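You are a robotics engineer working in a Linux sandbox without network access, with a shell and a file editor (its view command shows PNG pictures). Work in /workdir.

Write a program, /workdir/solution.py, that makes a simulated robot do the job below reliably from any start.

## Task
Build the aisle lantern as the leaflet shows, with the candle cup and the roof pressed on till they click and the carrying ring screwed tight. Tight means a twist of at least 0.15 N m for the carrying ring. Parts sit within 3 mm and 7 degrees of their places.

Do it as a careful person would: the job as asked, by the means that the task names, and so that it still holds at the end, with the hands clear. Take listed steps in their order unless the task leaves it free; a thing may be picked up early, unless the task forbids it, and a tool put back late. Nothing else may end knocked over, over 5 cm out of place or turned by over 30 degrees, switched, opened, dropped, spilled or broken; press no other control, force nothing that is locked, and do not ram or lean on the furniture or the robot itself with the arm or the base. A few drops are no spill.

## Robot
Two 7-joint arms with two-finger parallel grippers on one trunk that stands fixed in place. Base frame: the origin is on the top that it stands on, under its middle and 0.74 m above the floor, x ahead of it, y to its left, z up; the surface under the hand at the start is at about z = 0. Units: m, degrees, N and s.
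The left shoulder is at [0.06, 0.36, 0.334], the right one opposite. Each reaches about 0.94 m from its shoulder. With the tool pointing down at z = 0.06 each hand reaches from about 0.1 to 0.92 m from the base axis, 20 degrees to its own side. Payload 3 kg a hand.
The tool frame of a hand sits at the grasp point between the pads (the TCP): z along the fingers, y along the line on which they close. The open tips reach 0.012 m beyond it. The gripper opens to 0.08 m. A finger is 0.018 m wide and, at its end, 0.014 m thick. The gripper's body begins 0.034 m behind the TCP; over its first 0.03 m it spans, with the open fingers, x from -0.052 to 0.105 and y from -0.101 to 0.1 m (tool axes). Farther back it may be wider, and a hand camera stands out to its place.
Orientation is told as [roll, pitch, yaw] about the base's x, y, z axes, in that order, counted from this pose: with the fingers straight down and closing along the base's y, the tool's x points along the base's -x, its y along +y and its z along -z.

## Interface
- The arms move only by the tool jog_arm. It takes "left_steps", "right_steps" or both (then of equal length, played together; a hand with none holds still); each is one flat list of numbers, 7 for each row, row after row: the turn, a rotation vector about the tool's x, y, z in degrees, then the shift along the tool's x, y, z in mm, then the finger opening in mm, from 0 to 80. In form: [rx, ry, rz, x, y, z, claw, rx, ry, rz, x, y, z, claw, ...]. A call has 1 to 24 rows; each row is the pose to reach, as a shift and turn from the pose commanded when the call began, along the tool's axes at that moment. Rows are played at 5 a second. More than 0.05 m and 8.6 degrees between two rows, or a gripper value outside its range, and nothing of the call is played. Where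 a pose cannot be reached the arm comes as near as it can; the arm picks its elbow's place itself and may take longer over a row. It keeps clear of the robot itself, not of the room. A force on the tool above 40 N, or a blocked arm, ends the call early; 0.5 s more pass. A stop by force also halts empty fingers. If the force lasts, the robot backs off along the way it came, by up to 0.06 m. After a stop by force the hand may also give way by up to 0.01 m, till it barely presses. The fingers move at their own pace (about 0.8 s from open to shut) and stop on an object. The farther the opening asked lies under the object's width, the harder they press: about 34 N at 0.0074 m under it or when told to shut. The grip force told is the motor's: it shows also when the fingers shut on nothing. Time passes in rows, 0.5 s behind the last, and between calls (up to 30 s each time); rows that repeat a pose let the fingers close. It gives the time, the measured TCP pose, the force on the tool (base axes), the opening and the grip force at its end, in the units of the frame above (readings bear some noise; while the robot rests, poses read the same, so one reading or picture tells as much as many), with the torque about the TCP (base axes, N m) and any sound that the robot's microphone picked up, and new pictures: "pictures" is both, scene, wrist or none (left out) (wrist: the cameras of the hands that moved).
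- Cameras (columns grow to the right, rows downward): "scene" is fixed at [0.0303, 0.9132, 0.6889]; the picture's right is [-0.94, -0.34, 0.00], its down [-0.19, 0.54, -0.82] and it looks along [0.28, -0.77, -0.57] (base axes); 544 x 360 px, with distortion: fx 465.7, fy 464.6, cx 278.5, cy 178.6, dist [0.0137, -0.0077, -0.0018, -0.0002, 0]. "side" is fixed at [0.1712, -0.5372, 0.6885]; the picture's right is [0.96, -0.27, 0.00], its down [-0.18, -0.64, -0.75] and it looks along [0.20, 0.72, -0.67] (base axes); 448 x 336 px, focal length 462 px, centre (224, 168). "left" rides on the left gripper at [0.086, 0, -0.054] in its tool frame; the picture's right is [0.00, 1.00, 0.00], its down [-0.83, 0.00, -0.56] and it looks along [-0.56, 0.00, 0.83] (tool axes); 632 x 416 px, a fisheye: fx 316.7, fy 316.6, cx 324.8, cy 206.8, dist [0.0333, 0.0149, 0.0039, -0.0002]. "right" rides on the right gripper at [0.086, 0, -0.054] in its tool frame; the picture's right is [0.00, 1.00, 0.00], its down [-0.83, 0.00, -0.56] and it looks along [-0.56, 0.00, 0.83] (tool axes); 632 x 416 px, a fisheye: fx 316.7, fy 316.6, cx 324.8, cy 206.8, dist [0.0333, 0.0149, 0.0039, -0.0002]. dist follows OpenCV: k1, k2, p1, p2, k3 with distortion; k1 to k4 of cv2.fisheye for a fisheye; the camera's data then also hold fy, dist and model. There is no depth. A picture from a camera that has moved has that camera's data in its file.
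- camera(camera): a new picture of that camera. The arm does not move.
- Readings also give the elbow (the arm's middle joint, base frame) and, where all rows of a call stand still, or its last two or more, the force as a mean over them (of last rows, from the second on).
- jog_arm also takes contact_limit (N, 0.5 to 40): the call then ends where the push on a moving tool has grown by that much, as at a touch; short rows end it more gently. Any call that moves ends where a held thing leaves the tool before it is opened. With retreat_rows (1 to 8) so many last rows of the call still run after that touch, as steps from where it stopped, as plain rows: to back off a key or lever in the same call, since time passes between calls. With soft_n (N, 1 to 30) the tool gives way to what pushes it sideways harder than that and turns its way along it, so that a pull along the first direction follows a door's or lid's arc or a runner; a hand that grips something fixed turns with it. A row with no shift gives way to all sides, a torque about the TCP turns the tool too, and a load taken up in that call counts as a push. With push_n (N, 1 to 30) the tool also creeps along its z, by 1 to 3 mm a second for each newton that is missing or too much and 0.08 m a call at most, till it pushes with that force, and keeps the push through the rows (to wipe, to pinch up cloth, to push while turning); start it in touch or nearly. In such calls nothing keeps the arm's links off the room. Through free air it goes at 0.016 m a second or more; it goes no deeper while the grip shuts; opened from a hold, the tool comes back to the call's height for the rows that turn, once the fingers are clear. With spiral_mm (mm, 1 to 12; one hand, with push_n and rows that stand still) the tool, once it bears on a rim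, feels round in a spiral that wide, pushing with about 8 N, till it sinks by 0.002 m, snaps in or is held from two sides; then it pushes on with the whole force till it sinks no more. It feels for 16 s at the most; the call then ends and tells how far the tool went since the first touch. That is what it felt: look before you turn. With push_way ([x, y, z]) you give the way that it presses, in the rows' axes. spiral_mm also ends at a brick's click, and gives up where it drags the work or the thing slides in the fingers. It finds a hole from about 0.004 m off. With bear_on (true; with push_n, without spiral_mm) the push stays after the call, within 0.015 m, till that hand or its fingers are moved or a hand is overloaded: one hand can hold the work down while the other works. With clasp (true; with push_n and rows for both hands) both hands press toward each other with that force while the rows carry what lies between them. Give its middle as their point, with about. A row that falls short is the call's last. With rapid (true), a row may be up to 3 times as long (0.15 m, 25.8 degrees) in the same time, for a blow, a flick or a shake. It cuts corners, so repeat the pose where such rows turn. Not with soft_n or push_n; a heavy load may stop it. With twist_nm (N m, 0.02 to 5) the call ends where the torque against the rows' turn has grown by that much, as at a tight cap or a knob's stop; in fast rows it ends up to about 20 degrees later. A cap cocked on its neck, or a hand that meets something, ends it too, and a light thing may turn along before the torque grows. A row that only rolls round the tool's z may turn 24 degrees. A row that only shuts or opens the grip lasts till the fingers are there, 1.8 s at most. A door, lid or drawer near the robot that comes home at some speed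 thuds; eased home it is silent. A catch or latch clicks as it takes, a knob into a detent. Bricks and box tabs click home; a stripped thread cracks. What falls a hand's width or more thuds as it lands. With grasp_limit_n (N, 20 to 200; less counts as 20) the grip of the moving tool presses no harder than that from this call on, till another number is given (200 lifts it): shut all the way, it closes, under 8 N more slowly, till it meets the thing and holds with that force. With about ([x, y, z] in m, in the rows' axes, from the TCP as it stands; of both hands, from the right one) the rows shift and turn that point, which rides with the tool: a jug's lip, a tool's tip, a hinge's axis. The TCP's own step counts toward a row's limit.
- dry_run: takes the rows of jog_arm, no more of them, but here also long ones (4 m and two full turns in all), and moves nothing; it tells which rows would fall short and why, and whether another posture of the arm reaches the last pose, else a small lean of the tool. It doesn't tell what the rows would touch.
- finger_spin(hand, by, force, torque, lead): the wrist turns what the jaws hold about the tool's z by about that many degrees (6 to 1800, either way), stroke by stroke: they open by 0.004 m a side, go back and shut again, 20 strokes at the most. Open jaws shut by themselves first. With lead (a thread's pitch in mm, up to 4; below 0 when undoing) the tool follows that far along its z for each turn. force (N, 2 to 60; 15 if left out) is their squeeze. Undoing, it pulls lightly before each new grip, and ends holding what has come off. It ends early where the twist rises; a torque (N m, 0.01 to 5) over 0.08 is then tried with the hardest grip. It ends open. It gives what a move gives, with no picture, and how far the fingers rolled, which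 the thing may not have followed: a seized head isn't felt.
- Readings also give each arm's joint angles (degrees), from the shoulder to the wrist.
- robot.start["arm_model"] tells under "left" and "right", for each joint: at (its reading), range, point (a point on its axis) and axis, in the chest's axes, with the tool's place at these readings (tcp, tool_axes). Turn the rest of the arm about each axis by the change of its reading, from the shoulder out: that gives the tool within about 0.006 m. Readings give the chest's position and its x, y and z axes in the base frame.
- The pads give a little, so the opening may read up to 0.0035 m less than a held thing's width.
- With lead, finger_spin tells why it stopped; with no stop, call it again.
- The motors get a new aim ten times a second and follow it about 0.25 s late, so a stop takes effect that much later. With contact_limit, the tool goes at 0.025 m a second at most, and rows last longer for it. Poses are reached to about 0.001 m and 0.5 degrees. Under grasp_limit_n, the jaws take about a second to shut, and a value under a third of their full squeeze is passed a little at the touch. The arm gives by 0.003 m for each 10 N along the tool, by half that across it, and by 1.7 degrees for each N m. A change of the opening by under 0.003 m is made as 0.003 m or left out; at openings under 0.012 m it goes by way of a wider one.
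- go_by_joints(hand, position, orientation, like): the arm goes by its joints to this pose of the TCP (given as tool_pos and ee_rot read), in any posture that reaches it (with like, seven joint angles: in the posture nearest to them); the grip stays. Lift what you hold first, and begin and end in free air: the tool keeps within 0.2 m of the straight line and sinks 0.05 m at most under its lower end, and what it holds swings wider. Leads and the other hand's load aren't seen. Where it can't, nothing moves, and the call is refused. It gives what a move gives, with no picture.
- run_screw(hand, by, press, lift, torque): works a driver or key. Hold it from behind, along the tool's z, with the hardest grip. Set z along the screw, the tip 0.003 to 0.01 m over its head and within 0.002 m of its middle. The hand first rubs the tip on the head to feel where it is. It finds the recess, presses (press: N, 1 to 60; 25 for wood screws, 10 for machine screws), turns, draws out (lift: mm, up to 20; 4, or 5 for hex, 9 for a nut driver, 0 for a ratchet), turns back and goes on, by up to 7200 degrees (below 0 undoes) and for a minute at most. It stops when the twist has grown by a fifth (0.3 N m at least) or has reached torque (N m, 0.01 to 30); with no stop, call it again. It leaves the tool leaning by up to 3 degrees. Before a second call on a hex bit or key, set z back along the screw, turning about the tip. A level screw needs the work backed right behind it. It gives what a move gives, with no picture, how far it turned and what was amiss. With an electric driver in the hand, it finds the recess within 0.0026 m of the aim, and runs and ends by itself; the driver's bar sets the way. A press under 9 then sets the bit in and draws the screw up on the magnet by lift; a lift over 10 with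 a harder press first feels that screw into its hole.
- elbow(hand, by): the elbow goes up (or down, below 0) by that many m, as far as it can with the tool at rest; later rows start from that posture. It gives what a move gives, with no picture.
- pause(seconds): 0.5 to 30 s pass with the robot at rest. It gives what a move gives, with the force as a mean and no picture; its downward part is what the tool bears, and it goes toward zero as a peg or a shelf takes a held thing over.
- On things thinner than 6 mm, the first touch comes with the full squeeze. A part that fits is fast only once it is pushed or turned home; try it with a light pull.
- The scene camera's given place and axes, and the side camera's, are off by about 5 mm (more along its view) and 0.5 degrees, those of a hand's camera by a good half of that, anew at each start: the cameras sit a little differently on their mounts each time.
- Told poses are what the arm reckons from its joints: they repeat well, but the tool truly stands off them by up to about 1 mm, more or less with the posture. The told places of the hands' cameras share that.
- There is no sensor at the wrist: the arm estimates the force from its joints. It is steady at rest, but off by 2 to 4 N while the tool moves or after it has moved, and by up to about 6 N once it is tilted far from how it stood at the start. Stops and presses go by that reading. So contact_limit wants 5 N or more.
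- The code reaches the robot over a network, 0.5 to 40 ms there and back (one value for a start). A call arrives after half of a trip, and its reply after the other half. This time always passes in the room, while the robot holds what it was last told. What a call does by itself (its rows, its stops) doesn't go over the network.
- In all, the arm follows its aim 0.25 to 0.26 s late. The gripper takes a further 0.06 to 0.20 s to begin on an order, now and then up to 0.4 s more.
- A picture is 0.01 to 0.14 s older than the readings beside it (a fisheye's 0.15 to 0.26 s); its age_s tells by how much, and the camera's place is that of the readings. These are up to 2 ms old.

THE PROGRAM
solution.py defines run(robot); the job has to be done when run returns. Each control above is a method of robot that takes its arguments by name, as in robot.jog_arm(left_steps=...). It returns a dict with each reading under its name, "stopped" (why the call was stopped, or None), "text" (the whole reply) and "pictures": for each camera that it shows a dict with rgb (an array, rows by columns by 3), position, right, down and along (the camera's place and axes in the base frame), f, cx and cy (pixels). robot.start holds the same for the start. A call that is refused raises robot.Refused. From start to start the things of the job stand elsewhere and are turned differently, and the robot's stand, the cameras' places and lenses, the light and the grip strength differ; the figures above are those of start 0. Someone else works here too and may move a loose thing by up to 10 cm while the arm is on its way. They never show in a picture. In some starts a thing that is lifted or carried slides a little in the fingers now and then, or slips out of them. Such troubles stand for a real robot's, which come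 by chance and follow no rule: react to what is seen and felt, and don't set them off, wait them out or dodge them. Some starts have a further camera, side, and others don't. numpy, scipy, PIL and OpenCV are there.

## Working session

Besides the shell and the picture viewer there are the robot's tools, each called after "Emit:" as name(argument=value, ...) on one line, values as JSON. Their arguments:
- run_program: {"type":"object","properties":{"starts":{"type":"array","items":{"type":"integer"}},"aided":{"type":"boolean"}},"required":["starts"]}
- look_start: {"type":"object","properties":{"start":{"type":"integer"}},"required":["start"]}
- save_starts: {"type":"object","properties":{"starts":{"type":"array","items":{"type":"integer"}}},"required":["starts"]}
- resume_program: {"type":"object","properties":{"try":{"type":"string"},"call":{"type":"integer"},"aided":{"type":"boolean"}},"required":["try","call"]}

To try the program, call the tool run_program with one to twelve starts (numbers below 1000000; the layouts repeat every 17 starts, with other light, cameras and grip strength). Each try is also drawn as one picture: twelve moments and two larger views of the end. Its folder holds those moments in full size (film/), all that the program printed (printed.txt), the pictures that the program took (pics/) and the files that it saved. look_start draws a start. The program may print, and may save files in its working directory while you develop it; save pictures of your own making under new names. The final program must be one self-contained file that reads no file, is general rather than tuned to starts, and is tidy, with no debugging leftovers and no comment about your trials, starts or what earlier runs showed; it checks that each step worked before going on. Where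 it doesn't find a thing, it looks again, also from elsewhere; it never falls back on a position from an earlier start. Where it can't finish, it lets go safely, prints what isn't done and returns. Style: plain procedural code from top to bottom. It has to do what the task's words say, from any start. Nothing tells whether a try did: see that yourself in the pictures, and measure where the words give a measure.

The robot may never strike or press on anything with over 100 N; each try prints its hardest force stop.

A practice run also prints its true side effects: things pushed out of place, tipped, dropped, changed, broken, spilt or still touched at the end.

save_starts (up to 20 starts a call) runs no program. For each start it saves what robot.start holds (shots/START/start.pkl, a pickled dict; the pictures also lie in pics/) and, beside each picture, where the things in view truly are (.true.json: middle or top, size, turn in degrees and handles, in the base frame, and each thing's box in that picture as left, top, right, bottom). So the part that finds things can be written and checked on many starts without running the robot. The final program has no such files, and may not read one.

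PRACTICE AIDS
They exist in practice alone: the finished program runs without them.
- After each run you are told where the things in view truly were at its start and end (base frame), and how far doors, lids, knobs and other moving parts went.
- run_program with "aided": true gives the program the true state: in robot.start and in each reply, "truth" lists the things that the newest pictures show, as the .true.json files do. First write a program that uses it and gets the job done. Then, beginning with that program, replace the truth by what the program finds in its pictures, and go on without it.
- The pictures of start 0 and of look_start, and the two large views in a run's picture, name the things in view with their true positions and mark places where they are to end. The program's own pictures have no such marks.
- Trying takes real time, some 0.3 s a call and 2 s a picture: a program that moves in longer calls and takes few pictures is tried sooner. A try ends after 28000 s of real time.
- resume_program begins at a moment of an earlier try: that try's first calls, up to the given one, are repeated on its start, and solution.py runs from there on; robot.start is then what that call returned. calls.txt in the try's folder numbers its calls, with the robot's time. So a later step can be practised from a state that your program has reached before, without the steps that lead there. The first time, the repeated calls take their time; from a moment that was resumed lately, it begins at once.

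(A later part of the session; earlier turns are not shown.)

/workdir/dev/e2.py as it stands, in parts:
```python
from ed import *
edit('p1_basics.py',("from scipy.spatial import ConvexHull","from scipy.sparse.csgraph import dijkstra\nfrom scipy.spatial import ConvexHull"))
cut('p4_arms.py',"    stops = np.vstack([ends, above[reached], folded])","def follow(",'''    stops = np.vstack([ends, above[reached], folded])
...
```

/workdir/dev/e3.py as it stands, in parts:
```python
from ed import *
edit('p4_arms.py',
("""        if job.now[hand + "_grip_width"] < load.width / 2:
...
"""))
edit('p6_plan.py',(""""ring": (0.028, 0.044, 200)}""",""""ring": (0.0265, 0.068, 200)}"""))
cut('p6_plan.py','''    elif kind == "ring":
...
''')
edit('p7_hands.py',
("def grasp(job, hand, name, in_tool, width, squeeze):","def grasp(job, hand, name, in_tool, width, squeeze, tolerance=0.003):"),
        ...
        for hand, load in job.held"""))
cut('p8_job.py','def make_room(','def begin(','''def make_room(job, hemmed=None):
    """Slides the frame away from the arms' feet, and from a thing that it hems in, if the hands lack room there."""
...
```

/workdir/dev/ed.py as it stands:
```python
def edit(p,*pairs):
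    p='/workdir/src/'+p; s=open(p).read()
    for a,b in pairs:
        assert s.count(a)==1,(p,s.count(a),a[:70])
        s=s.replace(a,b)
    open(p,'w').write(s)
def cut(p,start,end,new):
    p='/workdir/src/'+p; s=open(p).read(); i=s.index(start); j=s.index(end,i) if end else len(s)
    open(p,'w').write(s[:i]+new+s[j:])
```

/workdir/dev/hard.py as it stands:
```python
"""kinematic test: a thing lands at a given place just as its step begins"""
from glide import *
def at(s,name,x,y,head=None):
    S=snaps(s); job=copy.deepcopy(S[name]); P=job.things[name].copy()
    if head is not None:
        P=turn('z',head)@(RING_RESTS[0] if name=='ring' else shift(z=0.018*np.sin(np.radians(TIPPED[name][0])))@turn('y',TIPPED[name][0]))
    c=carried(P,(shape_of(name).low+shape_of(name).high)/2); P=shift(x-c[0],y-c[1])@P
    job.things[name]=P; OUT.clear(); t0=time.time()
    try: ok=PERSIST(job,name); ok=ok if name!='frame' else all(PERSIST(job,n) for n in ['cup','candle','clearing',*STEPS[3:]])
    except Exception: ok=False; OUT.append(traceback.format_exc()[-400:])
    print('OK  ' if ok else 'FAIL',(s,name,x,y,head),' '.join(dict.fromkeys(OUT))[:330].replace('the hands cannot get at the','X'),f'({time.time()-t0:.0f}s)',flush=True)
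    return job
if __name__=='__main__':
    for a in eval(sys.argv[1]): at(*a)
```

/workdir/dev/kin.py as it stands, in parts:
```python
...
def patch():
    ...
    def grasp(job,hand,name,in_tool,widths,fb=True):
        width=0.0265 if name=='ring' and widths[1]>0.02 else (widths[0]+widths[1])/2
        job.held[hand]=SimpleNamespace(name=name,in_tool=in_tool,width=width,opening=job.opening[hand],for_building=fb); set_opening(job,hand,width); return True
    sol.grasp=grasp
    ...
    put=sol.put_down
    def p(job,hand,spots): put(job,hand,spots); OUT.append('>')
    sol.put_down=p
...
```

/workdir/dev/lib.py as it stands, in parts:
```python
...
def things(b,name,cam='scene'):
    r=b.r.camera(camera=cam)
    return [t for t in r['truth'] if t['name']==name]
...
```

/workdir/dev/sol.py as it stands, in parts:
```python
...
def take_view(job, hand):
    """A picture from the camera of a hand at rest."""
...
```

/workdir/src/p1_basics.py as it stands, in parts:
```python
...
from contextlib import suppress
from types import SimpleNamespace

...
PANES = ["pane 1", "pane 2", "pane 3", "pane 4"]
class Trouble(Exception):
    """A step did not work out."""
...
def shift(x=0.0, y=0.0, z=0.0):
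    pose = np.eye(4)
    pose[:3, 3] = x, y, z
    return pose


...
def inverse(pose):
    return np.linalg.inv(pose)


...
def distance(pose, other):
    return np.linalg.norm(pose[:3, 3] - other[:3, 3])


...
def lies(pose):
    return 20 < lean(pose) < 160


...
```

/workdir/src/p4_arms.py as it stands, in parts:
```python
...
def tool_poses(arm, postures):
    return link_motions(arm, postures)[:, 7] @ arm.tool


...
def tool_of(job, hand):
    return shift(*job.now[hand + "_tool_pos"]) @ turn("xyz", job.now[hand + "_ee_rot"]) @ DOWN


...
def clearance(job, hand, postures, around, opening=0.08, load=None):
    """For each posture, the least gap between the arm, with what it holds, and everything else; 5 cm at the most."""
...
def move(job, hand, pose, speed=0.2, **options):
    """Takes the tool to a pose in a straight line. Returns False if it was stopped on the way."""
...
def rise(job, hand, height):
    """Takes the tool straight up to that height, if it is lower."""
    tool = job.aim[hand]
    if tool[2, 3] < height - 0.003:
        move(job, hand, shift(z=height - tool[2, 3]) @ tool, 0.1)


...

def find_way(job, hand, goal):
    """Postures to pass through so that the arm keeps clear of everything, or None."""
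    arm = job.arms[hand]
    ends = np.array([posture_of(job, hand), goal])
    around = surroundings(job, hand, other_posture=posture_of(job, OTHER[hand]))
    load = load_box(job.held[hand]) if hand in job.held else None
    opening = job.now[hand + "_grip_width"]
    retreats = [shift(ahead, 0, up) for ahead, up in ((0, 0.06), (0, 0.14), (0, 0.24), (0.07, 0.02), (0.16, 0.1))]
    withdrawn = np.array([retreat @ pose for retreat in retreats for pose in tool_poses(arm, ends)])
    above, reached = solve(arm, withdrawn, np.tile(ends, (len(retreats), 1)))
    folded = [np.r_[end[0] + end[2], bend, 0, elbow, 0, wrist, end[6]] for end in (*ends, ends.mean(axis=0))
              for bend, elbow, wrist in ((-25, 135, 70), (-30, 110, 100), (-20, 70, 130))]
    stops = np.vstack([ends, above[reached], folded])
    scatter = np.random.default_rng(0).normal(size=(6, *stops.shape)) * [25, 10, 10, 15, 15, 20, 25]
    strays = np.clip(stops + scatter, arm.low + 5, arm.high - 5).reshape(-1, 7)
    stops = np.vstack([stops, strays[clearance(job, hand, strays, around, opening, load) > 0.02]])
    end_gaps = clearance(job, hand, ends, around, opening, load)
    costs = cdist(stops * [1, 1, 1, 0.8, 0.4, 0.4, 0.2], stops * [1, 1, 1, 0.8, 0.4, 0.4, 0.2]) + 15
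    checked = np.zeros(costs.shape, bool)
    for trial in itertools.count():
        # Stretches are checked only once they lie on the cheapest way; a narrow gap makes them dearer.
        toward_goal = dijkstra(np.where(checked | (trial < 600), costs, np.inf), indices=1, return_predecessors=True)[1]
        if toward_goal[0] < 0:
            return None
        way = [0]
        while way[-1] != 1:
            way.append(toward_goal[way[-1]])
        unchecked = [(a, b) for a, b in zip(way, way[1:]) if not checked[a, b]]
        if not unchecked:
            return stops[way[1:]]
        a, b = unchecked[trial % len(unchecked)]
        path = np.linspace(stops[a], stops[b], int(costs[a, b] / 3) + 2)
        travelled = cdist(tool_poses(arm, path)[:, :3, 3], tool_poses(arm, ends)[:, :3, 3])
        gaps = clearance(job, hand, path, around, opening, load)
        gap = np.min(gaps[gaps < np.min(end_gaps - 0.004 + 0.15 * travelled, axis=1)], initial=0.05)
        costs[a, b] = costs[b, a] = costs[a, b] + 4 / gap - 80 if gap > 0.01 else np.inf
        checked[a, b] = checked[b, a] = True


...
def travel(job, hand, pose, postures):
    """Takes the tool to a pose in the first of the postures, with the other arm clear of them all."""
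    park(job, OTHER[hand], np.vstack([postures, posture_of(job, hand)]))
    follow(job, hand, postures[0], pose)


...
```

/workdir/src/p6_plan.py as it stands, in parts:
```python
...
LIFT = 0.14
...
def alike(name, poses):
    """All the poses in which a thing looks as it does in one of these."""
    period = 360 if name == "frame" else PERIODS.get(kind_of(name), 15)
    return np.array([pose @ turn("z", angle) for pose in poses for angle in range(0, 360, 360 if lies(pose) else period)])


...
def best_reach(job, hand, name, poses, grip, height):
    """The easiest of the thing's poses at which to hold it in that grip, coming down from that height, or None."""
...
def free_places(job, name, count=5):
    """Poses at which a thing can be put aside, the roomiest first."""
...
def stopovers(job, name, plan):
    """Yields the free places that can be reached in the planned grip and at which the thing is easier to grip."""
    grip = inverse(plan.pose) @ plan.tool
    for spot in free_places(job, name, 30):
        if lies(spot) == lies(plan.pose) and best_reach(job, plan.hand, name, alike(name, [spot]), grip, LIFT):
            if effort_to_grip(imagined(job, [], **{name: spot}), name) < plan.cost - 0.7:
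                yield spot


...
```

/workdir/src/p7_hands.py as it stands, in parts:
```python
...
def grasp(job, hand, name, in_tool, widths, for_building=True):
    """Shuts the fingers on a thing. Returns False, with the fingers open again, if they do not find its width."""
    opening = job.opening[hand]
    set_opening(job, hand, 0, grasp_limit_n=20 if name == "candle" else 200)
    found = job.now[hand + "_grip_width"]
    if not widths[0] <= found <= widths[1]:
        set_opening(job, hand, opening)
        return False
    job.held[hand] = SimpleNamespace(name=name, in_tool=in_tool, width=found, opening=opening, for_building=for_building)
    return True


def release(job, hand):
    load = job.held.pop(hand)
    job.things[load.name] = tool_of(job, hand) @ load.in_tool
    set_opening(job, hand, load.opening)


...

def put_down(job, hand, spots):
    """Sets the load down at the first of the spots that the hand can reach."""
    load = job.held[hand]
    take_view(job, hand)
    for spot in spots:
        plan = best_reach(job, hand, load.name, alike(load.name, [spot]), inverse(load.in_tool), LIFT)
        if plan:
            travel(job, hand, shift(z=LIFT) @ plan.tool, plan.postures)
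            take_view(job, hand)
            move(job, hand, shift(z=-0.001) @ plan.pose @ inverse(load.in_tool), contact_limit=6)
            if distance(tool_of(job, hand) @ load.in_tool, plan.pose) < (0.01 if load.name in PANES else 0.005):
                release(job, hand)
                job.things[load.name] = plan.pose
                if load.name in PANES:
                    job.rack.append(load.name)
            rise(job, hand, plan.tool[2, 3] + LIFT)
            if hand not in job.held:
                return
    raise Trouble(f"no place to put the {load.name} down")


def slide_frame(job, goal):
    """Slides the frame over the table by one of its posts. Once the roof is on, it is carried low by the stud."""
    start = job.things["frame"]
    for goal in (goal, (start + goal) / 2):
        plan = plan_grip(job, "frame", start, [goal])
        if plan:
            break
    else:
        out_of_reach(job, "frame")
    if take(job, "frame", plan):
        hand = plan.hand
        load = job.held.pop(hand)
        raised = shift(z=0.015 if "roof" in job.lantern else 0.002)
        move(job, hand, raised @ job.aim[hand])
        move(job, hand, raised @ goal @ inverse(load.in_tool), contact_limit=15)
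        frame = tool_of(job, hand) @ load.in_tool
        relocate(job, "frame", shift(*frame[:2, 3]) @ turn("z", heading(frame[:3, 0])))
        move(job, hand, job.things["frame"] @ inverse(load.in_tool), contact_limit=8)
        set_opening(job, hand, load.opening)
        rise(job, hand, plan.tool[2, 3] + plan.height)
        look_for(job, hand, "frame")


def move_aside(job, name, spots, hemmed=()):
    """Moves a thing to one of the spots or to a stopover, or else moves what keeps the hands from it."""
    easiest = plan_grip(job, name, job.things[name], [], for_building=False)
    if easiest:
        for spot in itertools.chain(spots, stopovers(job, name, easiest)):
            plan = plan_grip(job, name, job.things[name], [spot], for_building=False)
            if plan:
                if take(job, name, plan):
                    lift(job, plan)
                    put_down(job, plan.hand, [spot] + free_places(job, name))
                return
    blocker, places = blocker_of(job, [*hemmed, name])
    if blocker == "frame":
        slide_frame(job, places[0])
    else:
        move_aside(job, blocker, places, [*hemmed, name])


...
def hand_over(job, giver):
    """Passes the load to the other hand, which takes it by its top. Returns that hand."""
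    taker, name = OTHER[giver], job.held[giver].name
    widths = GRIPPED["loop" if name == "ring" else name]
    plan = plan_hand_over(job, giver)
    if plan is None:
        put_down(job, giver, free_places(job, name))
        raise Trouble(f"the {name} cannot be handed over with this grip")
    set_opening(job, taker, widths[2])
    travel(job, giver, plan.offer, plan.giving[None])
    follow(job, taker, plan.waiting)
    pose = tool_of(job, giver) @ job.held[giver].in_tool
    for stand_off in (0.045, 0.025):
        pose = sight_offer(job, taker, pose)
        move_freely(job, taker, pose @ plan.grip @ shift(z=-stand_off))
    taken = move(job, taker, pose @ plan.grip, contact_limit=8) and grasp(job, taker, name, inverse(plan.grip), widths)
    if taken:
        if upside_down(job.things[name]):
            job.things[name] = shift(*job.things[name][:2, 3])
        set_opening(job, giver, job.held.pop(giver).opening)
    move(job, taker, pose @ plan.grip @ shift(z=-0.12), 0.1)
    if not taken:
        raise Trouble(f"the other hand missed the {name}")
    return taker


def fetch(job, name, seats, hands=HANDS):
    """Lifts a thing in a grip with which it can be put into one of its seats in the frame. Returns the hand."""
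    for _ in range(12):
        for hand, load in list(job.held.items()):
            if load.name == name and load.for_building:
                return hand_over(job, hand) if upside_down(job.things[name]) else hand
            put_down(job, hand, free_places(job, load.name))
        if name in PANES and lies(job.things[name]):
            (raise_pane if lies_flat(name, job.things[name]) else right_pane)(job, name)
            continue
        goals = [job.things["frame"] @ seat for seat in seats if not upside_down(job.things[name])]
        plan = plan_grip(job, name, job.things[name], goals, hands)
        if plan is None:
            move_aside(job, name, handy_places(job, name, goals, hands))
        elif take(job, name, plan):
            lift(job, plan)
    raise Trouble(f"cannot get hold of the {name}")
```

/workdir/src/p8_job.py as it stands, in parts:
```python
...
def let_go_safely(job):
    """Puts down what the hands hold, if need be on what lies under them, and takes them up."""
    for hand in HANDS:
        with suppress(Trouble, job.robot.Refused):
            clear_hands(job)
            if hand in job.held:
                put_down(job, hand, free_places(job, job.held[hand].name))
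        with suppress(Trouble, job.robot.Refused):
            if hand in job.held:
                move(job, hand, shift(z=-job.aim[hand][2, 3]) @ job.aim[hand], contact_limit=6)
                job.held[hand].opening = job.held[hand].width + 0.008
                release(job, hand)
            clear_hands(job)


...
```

View /workdir/view/s.png

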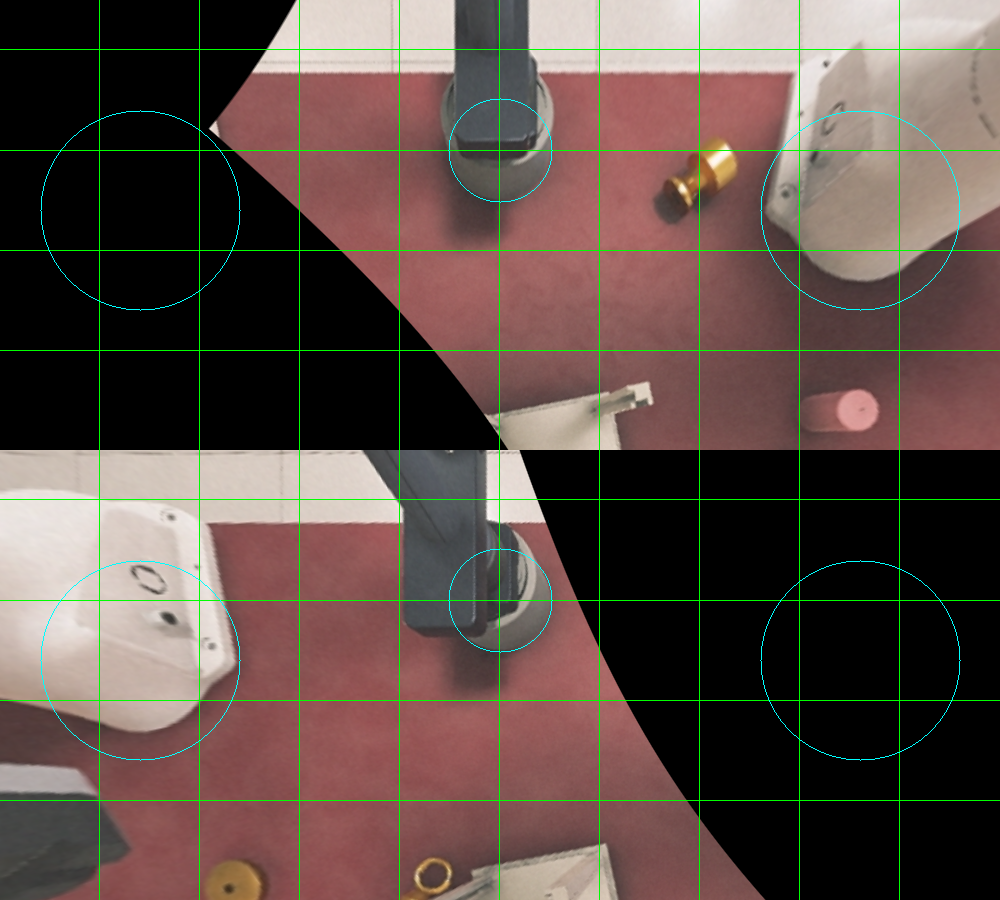

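```bash
cd /workdir/dev; export OMP_NUM_THREADS=1; cat > e_tmp.py <<'E'
from ed import *
cut('p7_hands.py','def put_down(','def slide_frame(','''def put_down(job, hand, *wanted):
    """Sets the load down at the first of the wanted spots, or else of the free places, that the hand can reach.
    If the load has swung in the fingers too far for any of them, it is left to the table to swing it back."""
    load = job.held[hand]
    take_view(job, hand)
    for as_gripped, spot in itertools.product((False, True), [*wanted, *free_places(job, load.name, 20)]):
        in_tool = load.gripped if as_gripped else load.in_tool
        plan = best_reach(job, hand, load.name, alike(load.name, [spot]), inverse(in_tool), LIFT)
        if plan:
            travel(job, hand, shift(z=LIFT) @ plan.tool, plan.postures)
            take_view(job, hand)
            in_tool = load.gripped if as_gripped else load.in_tool
            move(job, hand, shift(z=-0.001) @ plan.pose @ inverse(in_tool), contact_limit=6)
            if distance(tool_of(job, hand) @ in_tool, plan.pose) < (0.01 if load.name in PANES or lies(spot) else 0.005):
                release(job, hand)
                job.things[load.name] = plan.pose
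                if load.name in PANES:
                    job.rack.append(load.name)
            rise(job, hand, plan.tool[2, 3] + LIFT)
            if hand not in job.held:
                return
    raise Trouble(f"no place to put the {load.name} down")


''')
edit('p7_hands.py',
('''    job.held[hand] = SimpleNamespace(name=name, in_tool=in_tool, width=found, opening=opening, for_building=for_building)
''','''    job.held[hand] = SimpleNamespace(name=name, gripped=in_tool, in_tool=in_tool, width=found, opening=opening,
                                     for_building=for_building)
'''),
('put_down(job, plan.hand, [spot] + free_places(job, name))','put_down(job, plan.hand, spot)'),
('put_down(job, giver, free_places(job, name))','put_down(job, giver)'),
('put_down(job, hand, free_places(job, load.name))','put_down(job, hand)'))
edit('p8_job.py',
('put_down(job, hand, free_places(job, load.name))','put_down(job, hand)'),
('put_down(job, hand, free_places(job, job.held[hand].name))','put_down(job, hand)'))
edit('p6_plan.py',('free_places(job, name, 30)','free_places(job, name, 20)'))
edit('p4_arms.py',
('''def find_way(job, hand, goal):''','''def way_out(arm, posture, gaps_at):
    """Yields postures that lead from a narrow place forward and up into the open, in small steps."""
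    for steps in np.random.default_rng(0).normal(size=(25, 60, 7)) * [3, 3, 4, 3, 5, 5, 5]:
        if gaps_at(posture[None])[0] > 0.035:
            return
        postures = np.clip(posture + steps, arm.low + 3, arm.high - 3)
        progress = tool_poses(arm, postures)[:, :3, 3] @ (1, 0, 0.5)
        posture = postures[np.argmax(np.minimum(gaps_at(postures), 0.025) + 0.15 * progress)]
        yield posture


def find_way(job, hand, goal):'''),
('''    opening = job.now[hand + "_grip_width"]
    retreats''','''    gaps_at = partial(clearance, job, hand, around=around, opening=job.now[hand + "_grip_width"], load=load)
    retreats'''),
('''    stops = np.vstack([stops, strays[clearance(job, hand, strays, around, opening, load) > 0.02]])
    end_gaps = clearance(job, hand, ends, around, opening, load)
''','''    stops = np.vstack([stops, strays[gaps_at(strays) > 0.02], *way_out(arm, ends[0], gaps_at), *way_out(arm, goal, gaps_at)])
    end_gaps = gaps_at(ends)
'''),
('''        gaps = clearance(job, hand, path, around, opening, load)
''','''        gaps = gaps_at(path)
'''))
edit('p1_basics.py',('from types import','from functools import partial\nfrom types import'))
E
python3 e_tmp.py; python3 build.py; sed -i 's/name=name,in_tool=in_tool,width/name=name,gripped=in_tool,in_tool=in_tool,width/; s/def p(job,hand,spots): put(job,hand,spots)/def p(job,hand,*spots): put(job,hand,*spots)/' kin.py; rm -f /tmp/snap*.pkl
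time (python3 hard.py "[(2,'hood',0.005,-0.143),(2,'hood',0.037,-0.18),(2,'ring',0.024,0.211),(2,'ring',0.007,0.169)]" > /tmp/a.txt 2>&1 & python3 hard.py "[(4,'cup',-0.022,0.204),(4,'cup',0.02,0.16),(4,'cup',-0.009,0.225,15),(4,'cup',0.043,0.188,127)]" > /tmp/b.txt 2>&1; wait); cat /tmp/a.txt /tmp/b.txt
```

```text
2147 lines
2  cu:r0.5/-0 ca:r1.5/-0 fr:l0.1/-0 pa:l0.9/-0 pa:l0.9/-0 pa:l0.9/-0 pa:l0.2/-0 ro:r0.3/-0 ho:l1.7/30 ri:r2.3/-18 > ri:r0.1/-0 (27s)
OK   (2, 'hood', 0.005, -0.143, None) | hood: X hood | hood: no clear way for the right arm ho:r4.5/30 (64s)
OK   (2, 'hood', 0.037, -0.18, None) | hood: X hood ho:r4.4/42 (39s)
OK   (2, 'ring', 0.024, 0.211, None) | ring: X ring | ring: no clear way for the left arm ri:l4.8/52 > ri:r0.1/-0 (92s)
FAIL (2, 'ring', 0.007, 0.169, None) | ring: X ring | ring: no clear way for the left arm (49s)
4  fr:l-0.1/-0 cu:r3.2/42 > cu:r0.6/-0 ca:r1.2/-0 pa:r0.9/-0 pa:r0.9/-0 pa:r0.9/-0 pa:r0.2/-0 ro:r0.0/-0 ho:l0.3/-0 ri:l2.6/-18 > ri:l0.1/-0 (36s)
OK   (4, 'cup', -0.022, 0.204, None) | cup: no clear way for the left arm | cup: no clear way for the right arm cu:l4.1/52 > cu:r0.6/-0 (110s)
OK   (4, 'cup', 0.02, 0.16, None) cu:l6.0/52 | cup: no clear way for the left arm > cu:r0.6/-0 (56s)
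OK   (4, 'cup', -0.009, 0.225, 15) cu:l4.3/60 | cup: no clear way for the left arm > cu:l0.8/-18 cu:r1.4/42 cu:r0.6/-0 (78s)
OK   (4, 'cup', 0.043, 0.188, 127) | cup: no clear way for the left arm fr:l-0.1/-0 cu:l4.7/60 > cu:r2.6/-14 cu:l0.6/-0 (273s)
real	9m13.812s
user	13m38.895s
sys	0m0.567s
```

```bash
cd /workdir; ls; wc -l src/*.py dev/sol.py; cat dev/stub.py; cat dev/build.py; ls runs | tail -20
```

```text
dev
pics
runs
shots
solution.py
src
src_bak_0300
src_bak_0530
src_bak_0630
src_bak_0730
src_bak_0940
src_bak_2300
start0
view
    98 src/p1_basics.py
   173 src/p2_shapes.py
   299 src/p3_vision.py
   371 src/p4_arms.py
   286 src/p5_world.py
   295 src/p6_plan.py
   294 src/p7_hands.py
   331 src/p8_job.py
  2147 dev/sol.py
  4294 total
import sys
sys.path.insert(0,'/workdir/dev')
import harness
def run(robot): harness.main(robot)
import glob,sys
src=''.join(open(f).read() for f in sorted(glob.glob('/workdir/src/p[0-9]*.py')))
open('/workdir/dev/sol.py','w').write(src)
if len(sys.argv)>1 and sys.argv[1]=='final': open('/workdir/solution.py','w').write(src)
print(len(src.splitlines()),'lines')
041_start5
041_start7
042_start135
042_start136
042_start137
042_start138
042_start139
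042_start140
042_start141
042_start142
042_start143
042_start144
042_start145
042_start146
043_start1
043_start123
043_start125
043_start140
043_start142
043_start7
```

```bash
cd /workdir; cat src/p1_basics.py src/p2_shapes.py
```

```text
"""Builds the aisle lantern: cup, candle, four panes, roof, hood and carrying ring.

Lengths are in metres and angles in degrees unless a name says otherwise. A pose is a 4x4 matrix.
"""
import itertools
import re
from contextlib import suppress
from functools import partial
from types import SimpleNamespace

import cv2
import numpy as np
from scipy import ndimage
from scipy.optimize import least_squares
from scipy.sparse.csgraph import dijkstra
from scipy.spatial import ConvexHull, cKDTree
from scipy.spatial.distance import cdist
from scipy.spatial.transform import Rotation

HANDS = ("left", "right")
OTHER = {"left": "right", "right": "left"}
PANES = ["pane 1", "pane 2", "pane 3", "pane 4"]


class Trouble(Exception):
    """A step did not work out."""


class NoWay(Trouble):
    """An arm cannot get to a posture."""


# ---------------------------------------------------------------- poses


def shift(x=0.0, y=0.0, z=0.0):
    pose = np.eye(4)
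    pose[:3, 3] = x, y, z
    return pose


def turn(axes, angles):
    pose = np.eye(4)
    pose[:3, :3] = Rotation.from_euler(axes, angles, degrees=True).as_matrix()
    return pose


def inverse(pose):
    return np.linalg.inv(pose)


def carried(pose, points):
    return points @ pose[:3, :3].T + pose[:3, 3]


def nudged(pose, step):
    """The pose shifted and turned (radians) along its own axes."""
    change = shift(*step[:3])
    change[:3, :3] = Rotation.from_rotvec(step[3:]).as_matrix()
    return pose @ change


def difference(pose, other):
    """The step with which nudged() takes one pose to the other."""
    change = inverse(pose) @ other
    return np.r_[change[:3, 3], Rotation.from_matrix(change[:3, :3]).as_rotvec()]


def distance(pose, other):
    return np.linalg.norm(pose[:3, 3] - other[:3, 3])


def heading(vector):
    return np.degrees(np.arctan2(vector[1], vector[0]))


def lean(pose):
    """The angle between a pose's z and the vertical."""
    return np.degrees(np.arccos(np.clip(pose[2, 2], -1, 1)))


def lies(pose):
    return 20 < lean(pose) < 160


def upside_down(pose):
    return lean(pose) >= 160


def lies_flat(name, pose):
    return name in PANES and lean(pose) > 55


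def unit(vectors):
    return vectors / (np.linalg.norm(vectors, axis=-1, keepdims=True) + 1e-15)


DOWN = turn("y", 180)


# ---------------------------------------------------------------- shapes of the things
# A shape is a set of surfaces, each a grid of corners: rows follow a profile from the bottom up,
# columns go round it. Every thing has its origin in the middle of its foot.


def lathe(profile, sides=36):
    """The surface that a profile of (radius, height) in mm sweeps round z."""
    angles = np.arange(sides) * 2 * np.pi / sides
    return np.array([[(radius * np.cos(a), radius * np.sin(a), z) for a in angles] for radius, z in profile]) / 1000


def stack(levels, x=0, y=0):
    """The surface through rectangles of (half length, half width, height) round (x, y), all in mm."""
    return np.array([[(x + u * length, y + v * width, z) for u, v in ((1, 1), (-1, 1), (-1, -1), (1, -1))]
                     for length, width, z in levels]) / 1000


def squares(levels, x=0, y=0):
    return stack([(half, half, z) for half, z in levels], x, y)


def torus(radius, tube, height):
    angles = np.radians(np.arange(-180, 181, 30))
    profile = np.column_stack([radius + tube * np.cos(angles), tube * np.sin(angles)])
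    return carried(shift(z=height / 1000) @ turn("x", 90), lathe(profile, 32))


def post(inner, outer, floor, levels):
    """A corner post with a groove in each of two sides; levels are (outer wall of the grooves, height)."""
    rows = [[(x, y, z) for x, y in ((outer, outer), (inner, outer), (inner, wall), (floor, wall), (floor, floor),
                                    (wall, floor), (wall, inner), (outer, inner))] for wall, z in levels]
    return np.array(rows + [[(outer - 1, outer - 1, levels[-1][1])] * 8]) / 1000


def copies(angles, *grids):
    return [carried(turn("z", angle), grid) for angle in angles for grid in grids]


def edge_samples(starts, ends, normals, other_normals, spacing):
    """Rows of place, direction and the normals of both faces, spread along edges."""
    lengths = np.linalg.norm(ends - starts, axis=1)
    real = (lengths > 1e-5) & (np.sum(normals * other_normals, axis=1) < 0.9999)
    counts = np.where(real, np.maximum(1, np.round(lengths / spacing)), 0).astype(int)
    index = np.repeat(np.arange(len(counts)), counts)
    part = (np.arange(len(index)) - (np.cumsum(counts) - counts)[index] + 0.5) / counts[index]
    along = (ends - starts)[index]
    return np.hstack([starts[index] + part[:, None] * along, unit(along), normals[index], other_normals[index]])


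def face_samples(quads, normals, spacing):
    """Rows of place and normal, spread over faces."""
    rows = []
    for (a, b, c, d), normal in zip(quads, normals):
        counts = [int(np.linalg.norm(side) / spacing) + 1 for side in ((b - a + c - d) / 2, d - a)]
        u, v = (w.reshape(-1, 1) for w in np.meshgrid(*[(np.arange(n) + 0.5) / n for n in counts]))
        places = (1 - v) * (a + u * (b - a)) + v * (d + u * (c - d))
        rows.append(np.hstack([places, np.tile(normal, (len(places), 1))]))
    return np.vstack(rows)


def shape(colour, *grids, spacing=0.002):
    """Samples of the edges and faces of some surfaces, and a thinned shell of points for collision checks."""
    edges, all_quads, all_normals = [], [], []
    for grid in grids:
        beside = np.roll(grid, -1, axis=1)
        quads = np.stack([grid[:-1], beside[:-1], beside[1:], grid[1:]], axis=2)
        normals = unit(np.cross(quads[:, :, 2] - quads[:, :, 0], quads[:, :, 3] - quads[:, :, 1]))
        for group in ((grid[1:-1], beside[1:-1], normals[:-1], normals[1:]),
                      (grid[:-1], grid[1:], np.roll(normals, 1, axis=1), normals)):
            edges.append(edge_samples(*(a.reshape(-1, 3) for a in group), spacing))
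        all_quads.append(quads.reshape(-1, 4, 3))
        all_normals.append(normals.reshape(-1, 3))
    edges, quads, normals = np.vstack(edges), np.vstack(all_quads), np.vstack(all_normals)
    faces = face_samples(quads, normals, 4 * spacing)
    points = np.vstack([edges[:, :3], faces[:, :3]])
    return SimpleNamespace(colour=colour, grids=grids, quads=quads, normals=normals, edges=edges,
                           outline=hull_edges(quads.reshape(-1, 3), spacing), faces=thinned(faces, 3 * spacing),
                           shell=thinned(points, 3 * spacing), low=points.min(axis=0), high=points.max(axis=0))


def hull_edges(corners, spacing):
    """Edge samples of the convex hull in random order, the sharp edges taken most often."""
    hull = ConvexHull(corners)
    normals = hull.equations[:, :3]
    edges = np.vstack([edge_samples(corners[hull.simplices[:, k - 1]], corners[hull.simplices[:, k - 2]], normals,
                                    normals[hull.neighbors[:, k]], spacing) for k in range(3)])
    bends = np.arccos(np.sum(edges[:, 6:9] * edges[:, 9:], axis=1))
    return np.random.default_rng(0).choice(edges, 600, p=bends / bends.sum())


def thinned(rows, spacing):
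    """One of the rows from each cube of that size, in random order."""
    index = np.unique(np.floor(rows[:, :3] / spacing), axis=0, return_index=True)[1]
    return rows[np.random.default_rng(0).permutation(index)]


def hand_shape(width):
    """The fingers and the gripper's body, a little larger than they are, in the tool frame."""
    finger = np.vstack([stack([(length, (outer - inner) / 2, z)], y=width * 500 + (outer + inner) / 2)
                        for length, inner, outer, z in ((13, 12, 36, -40), (12, 14, 30, -22), (10, 7, 17, -7.5),
                                                        (10, -0.5, 17, -7), (10, -0.5, 15.5, 11), (0, 7, 7, 11))])
    return shape("grey", *copies((0, 180), finger), stack([(25, 104, -70), (25, 104, -32), (0, 0, -32)]), spacing=0.01)


def finger_marks(width):
    """The edges of the finger pads that the hand's camera sees sharply, as a shape without faces."""
    lines = np.array([[(9, 1.5, 9.4), (9, 7.5, 9.4)], [(9, 9.3, -5), (9, 9.3, 7.5)], [(9, 14.3, -5), (9, 14.3, 7.5)],
                      [(-8, 7.8, -6.2), (7, 7.8, -6.2)], [(-7.3, 1.5, -6.2), (-7.3, 7, -6.2)]]) / 1000
    lines = np.vstack([(lines + [0, width / 2, 0]) * [1, side, 1] for side in (1, -1)])
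    normals = [np.tile(normal, (len(lines), 1)) for normal in ((1.0, 0, 0), (0, 0, -1.0))]
    return SimpleNamespace(edges=edge_samples(lines[:, 0], lines[:, 1], *normals, 0.0005), quads=np.zeros((0, 4, 3)))


QUARTERS = (0, 90, 180, 270)
SHAPES = {
    "leaflet": shape("white", stack([(210, 96.5, 0), (210, 1, 265), (0, 0, 265)]), spacing=0.004),
    "frame": shape("white", squares([(0, 0), (67.2, 0), (67.2, 8.4), (61.8, 8.4), (61.8, 18), (0, 18)]),
                   lathe([(5.4, 18), (5.4, 25), (0, 25)], 16),
                   *copies(QUARTERS, post(45, 59.1, 49.05, [(54, 18), (54, 137.7), (56, 142)]),
                           squares([(2.55, 18), (2.55, 137.7), (1.9, 142), (0, 142)], 47.4, 47.4))),
    "roof": shape("white", squares([(0, 0), (63.25, 0), (63.25, 11.2), (17.8, 49.7), (17.8, 68), (0, 68)]),
                  lathe([(3.9, 68), (3.9, 91.2), (0, 91.2)], 16)),
    "block": shape("yellow", stack([(0, 0, 0), (96, 40, 0), (96, 40, 31.7), (0, 0, 31.7)])),
    "hood": shape("yellow", lathe([(4.5, 0), (27.15, 0), (27.15, 9), (15.8, 12.1), (4.5, 12.1), (4.5, 0)])),
    "cup": shape("yellow", lathe([(0, 9), (6.7, 9), (6.7, 0), (19.1, 0), (19.1, 3.3), (6.7, 12), (6.7, 21), (11.8, 21),
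                                  (11.8, 25.5), (22.25, 29), (22.25, 47.5), (18.3, 47.5), (18.3, 33), (0, 33)])),
    "ring": shape("yellow", lathe([(0, 10), (4.8, 10), (4.8, 0), (14, 0), (14, 11.2), (4.5, 21), (0, 21)]),
                  torus(15.1, 2.85, 36.6)),
    "candle": shape("pink", lathe([(0, 0), (18, 0), (18, 49.2), (0, 49.2)])),
    "pane": shape("yellow", carried(shift(z=0.0615) @ turn("x", 90), stack(
        [(41.5, 54.5, -1.5), (48.5, 61.5, -1.5), (48.5, 61.5, 1.5), (41.5, 54.5, 1.5), (41.5, 54.5, -1.5)]))),
}
GLASS = shape("white", stack([(0, 0, 7), (41.5, 1.5, 7), (41.5, 1.5, 116), (0, 0, 116)]))
# After how many degrees round the vertical a thing on the table looks the same again; the others are round.
PERIODS = {"leaflet": 180, "frame": 90, "roof": 90, "block": 180, "pane": 180, "ring": 360}
# Where the panes stand in their block, and where in the frame.
SLOTS = [shift(x, 0, 0.008) @ turn("z", 90) for x in (-0.072, -0.024, 0.024, 0.072)]
GROOVES = [turn("z", angle) @ shift(0, 0.0518, 0.018) for angle in QUARTERS]
# A pane lying on the table with its head toward x, and where on the block it can lie with its head jutting out.
FLAT = shift(z=0.0015) @ turn("xz", (90, 90))
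PERCHES = [turn("z", angle + side) @ shift(x, y, 0.0317) @ FLAT for side in (0, 180)
           for angle, x, y in ((0, 0.008, 0), (90, -0.03, 0), (90, -0.03, 0.045), (90, -0.03, -0.045))]


def kind_of(name):
    return name.split()[0]


def shape_of(name):
    return SHAPES[kind_of(name)]


def joined(members):
    """One shape from pairs of name and pose, in the colour of the first."""
    return shape(shape_of(members[0][0]).colour,
                 *(carried(pose, grid) for name, pose in members for grid in shape_of(name).grids))


def ring_lying(roll):
    """The pose in which the ring rests on its nut and its loop, rolled that far round its own axis."""
    nut, loop = (grid.reshape(-1, 3) for grid in SHAPES["ring"].grids)
    poses = [turn("zx", (roll, tilt)) for tilt in np.arange(75, 115, 0.5)]
    pose = min(poses, key=lambda pose: abs(carried(pose, nut)[:, 2].min() - carried(pose, loop)[:, 2].min()))
    return shift(z=-carried(pose, nut)[:, 2].min()) @ pose


RING_RESTS = [ring_lying(roll) for roll in (0, 30, -30, 60, -60, 90)]
# How far a thing that has tipped over may lean: lying on its side, or propped on something.
TIPPED = {"candle": (90, 60, 35), "cup": (80,)}
# The poses of the things that can come to rest upside down.
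HEADSTANDS = {name: shift(z=SHAPES[name].high[2]) @ DOWN for name in ("cup", "hood")}
```

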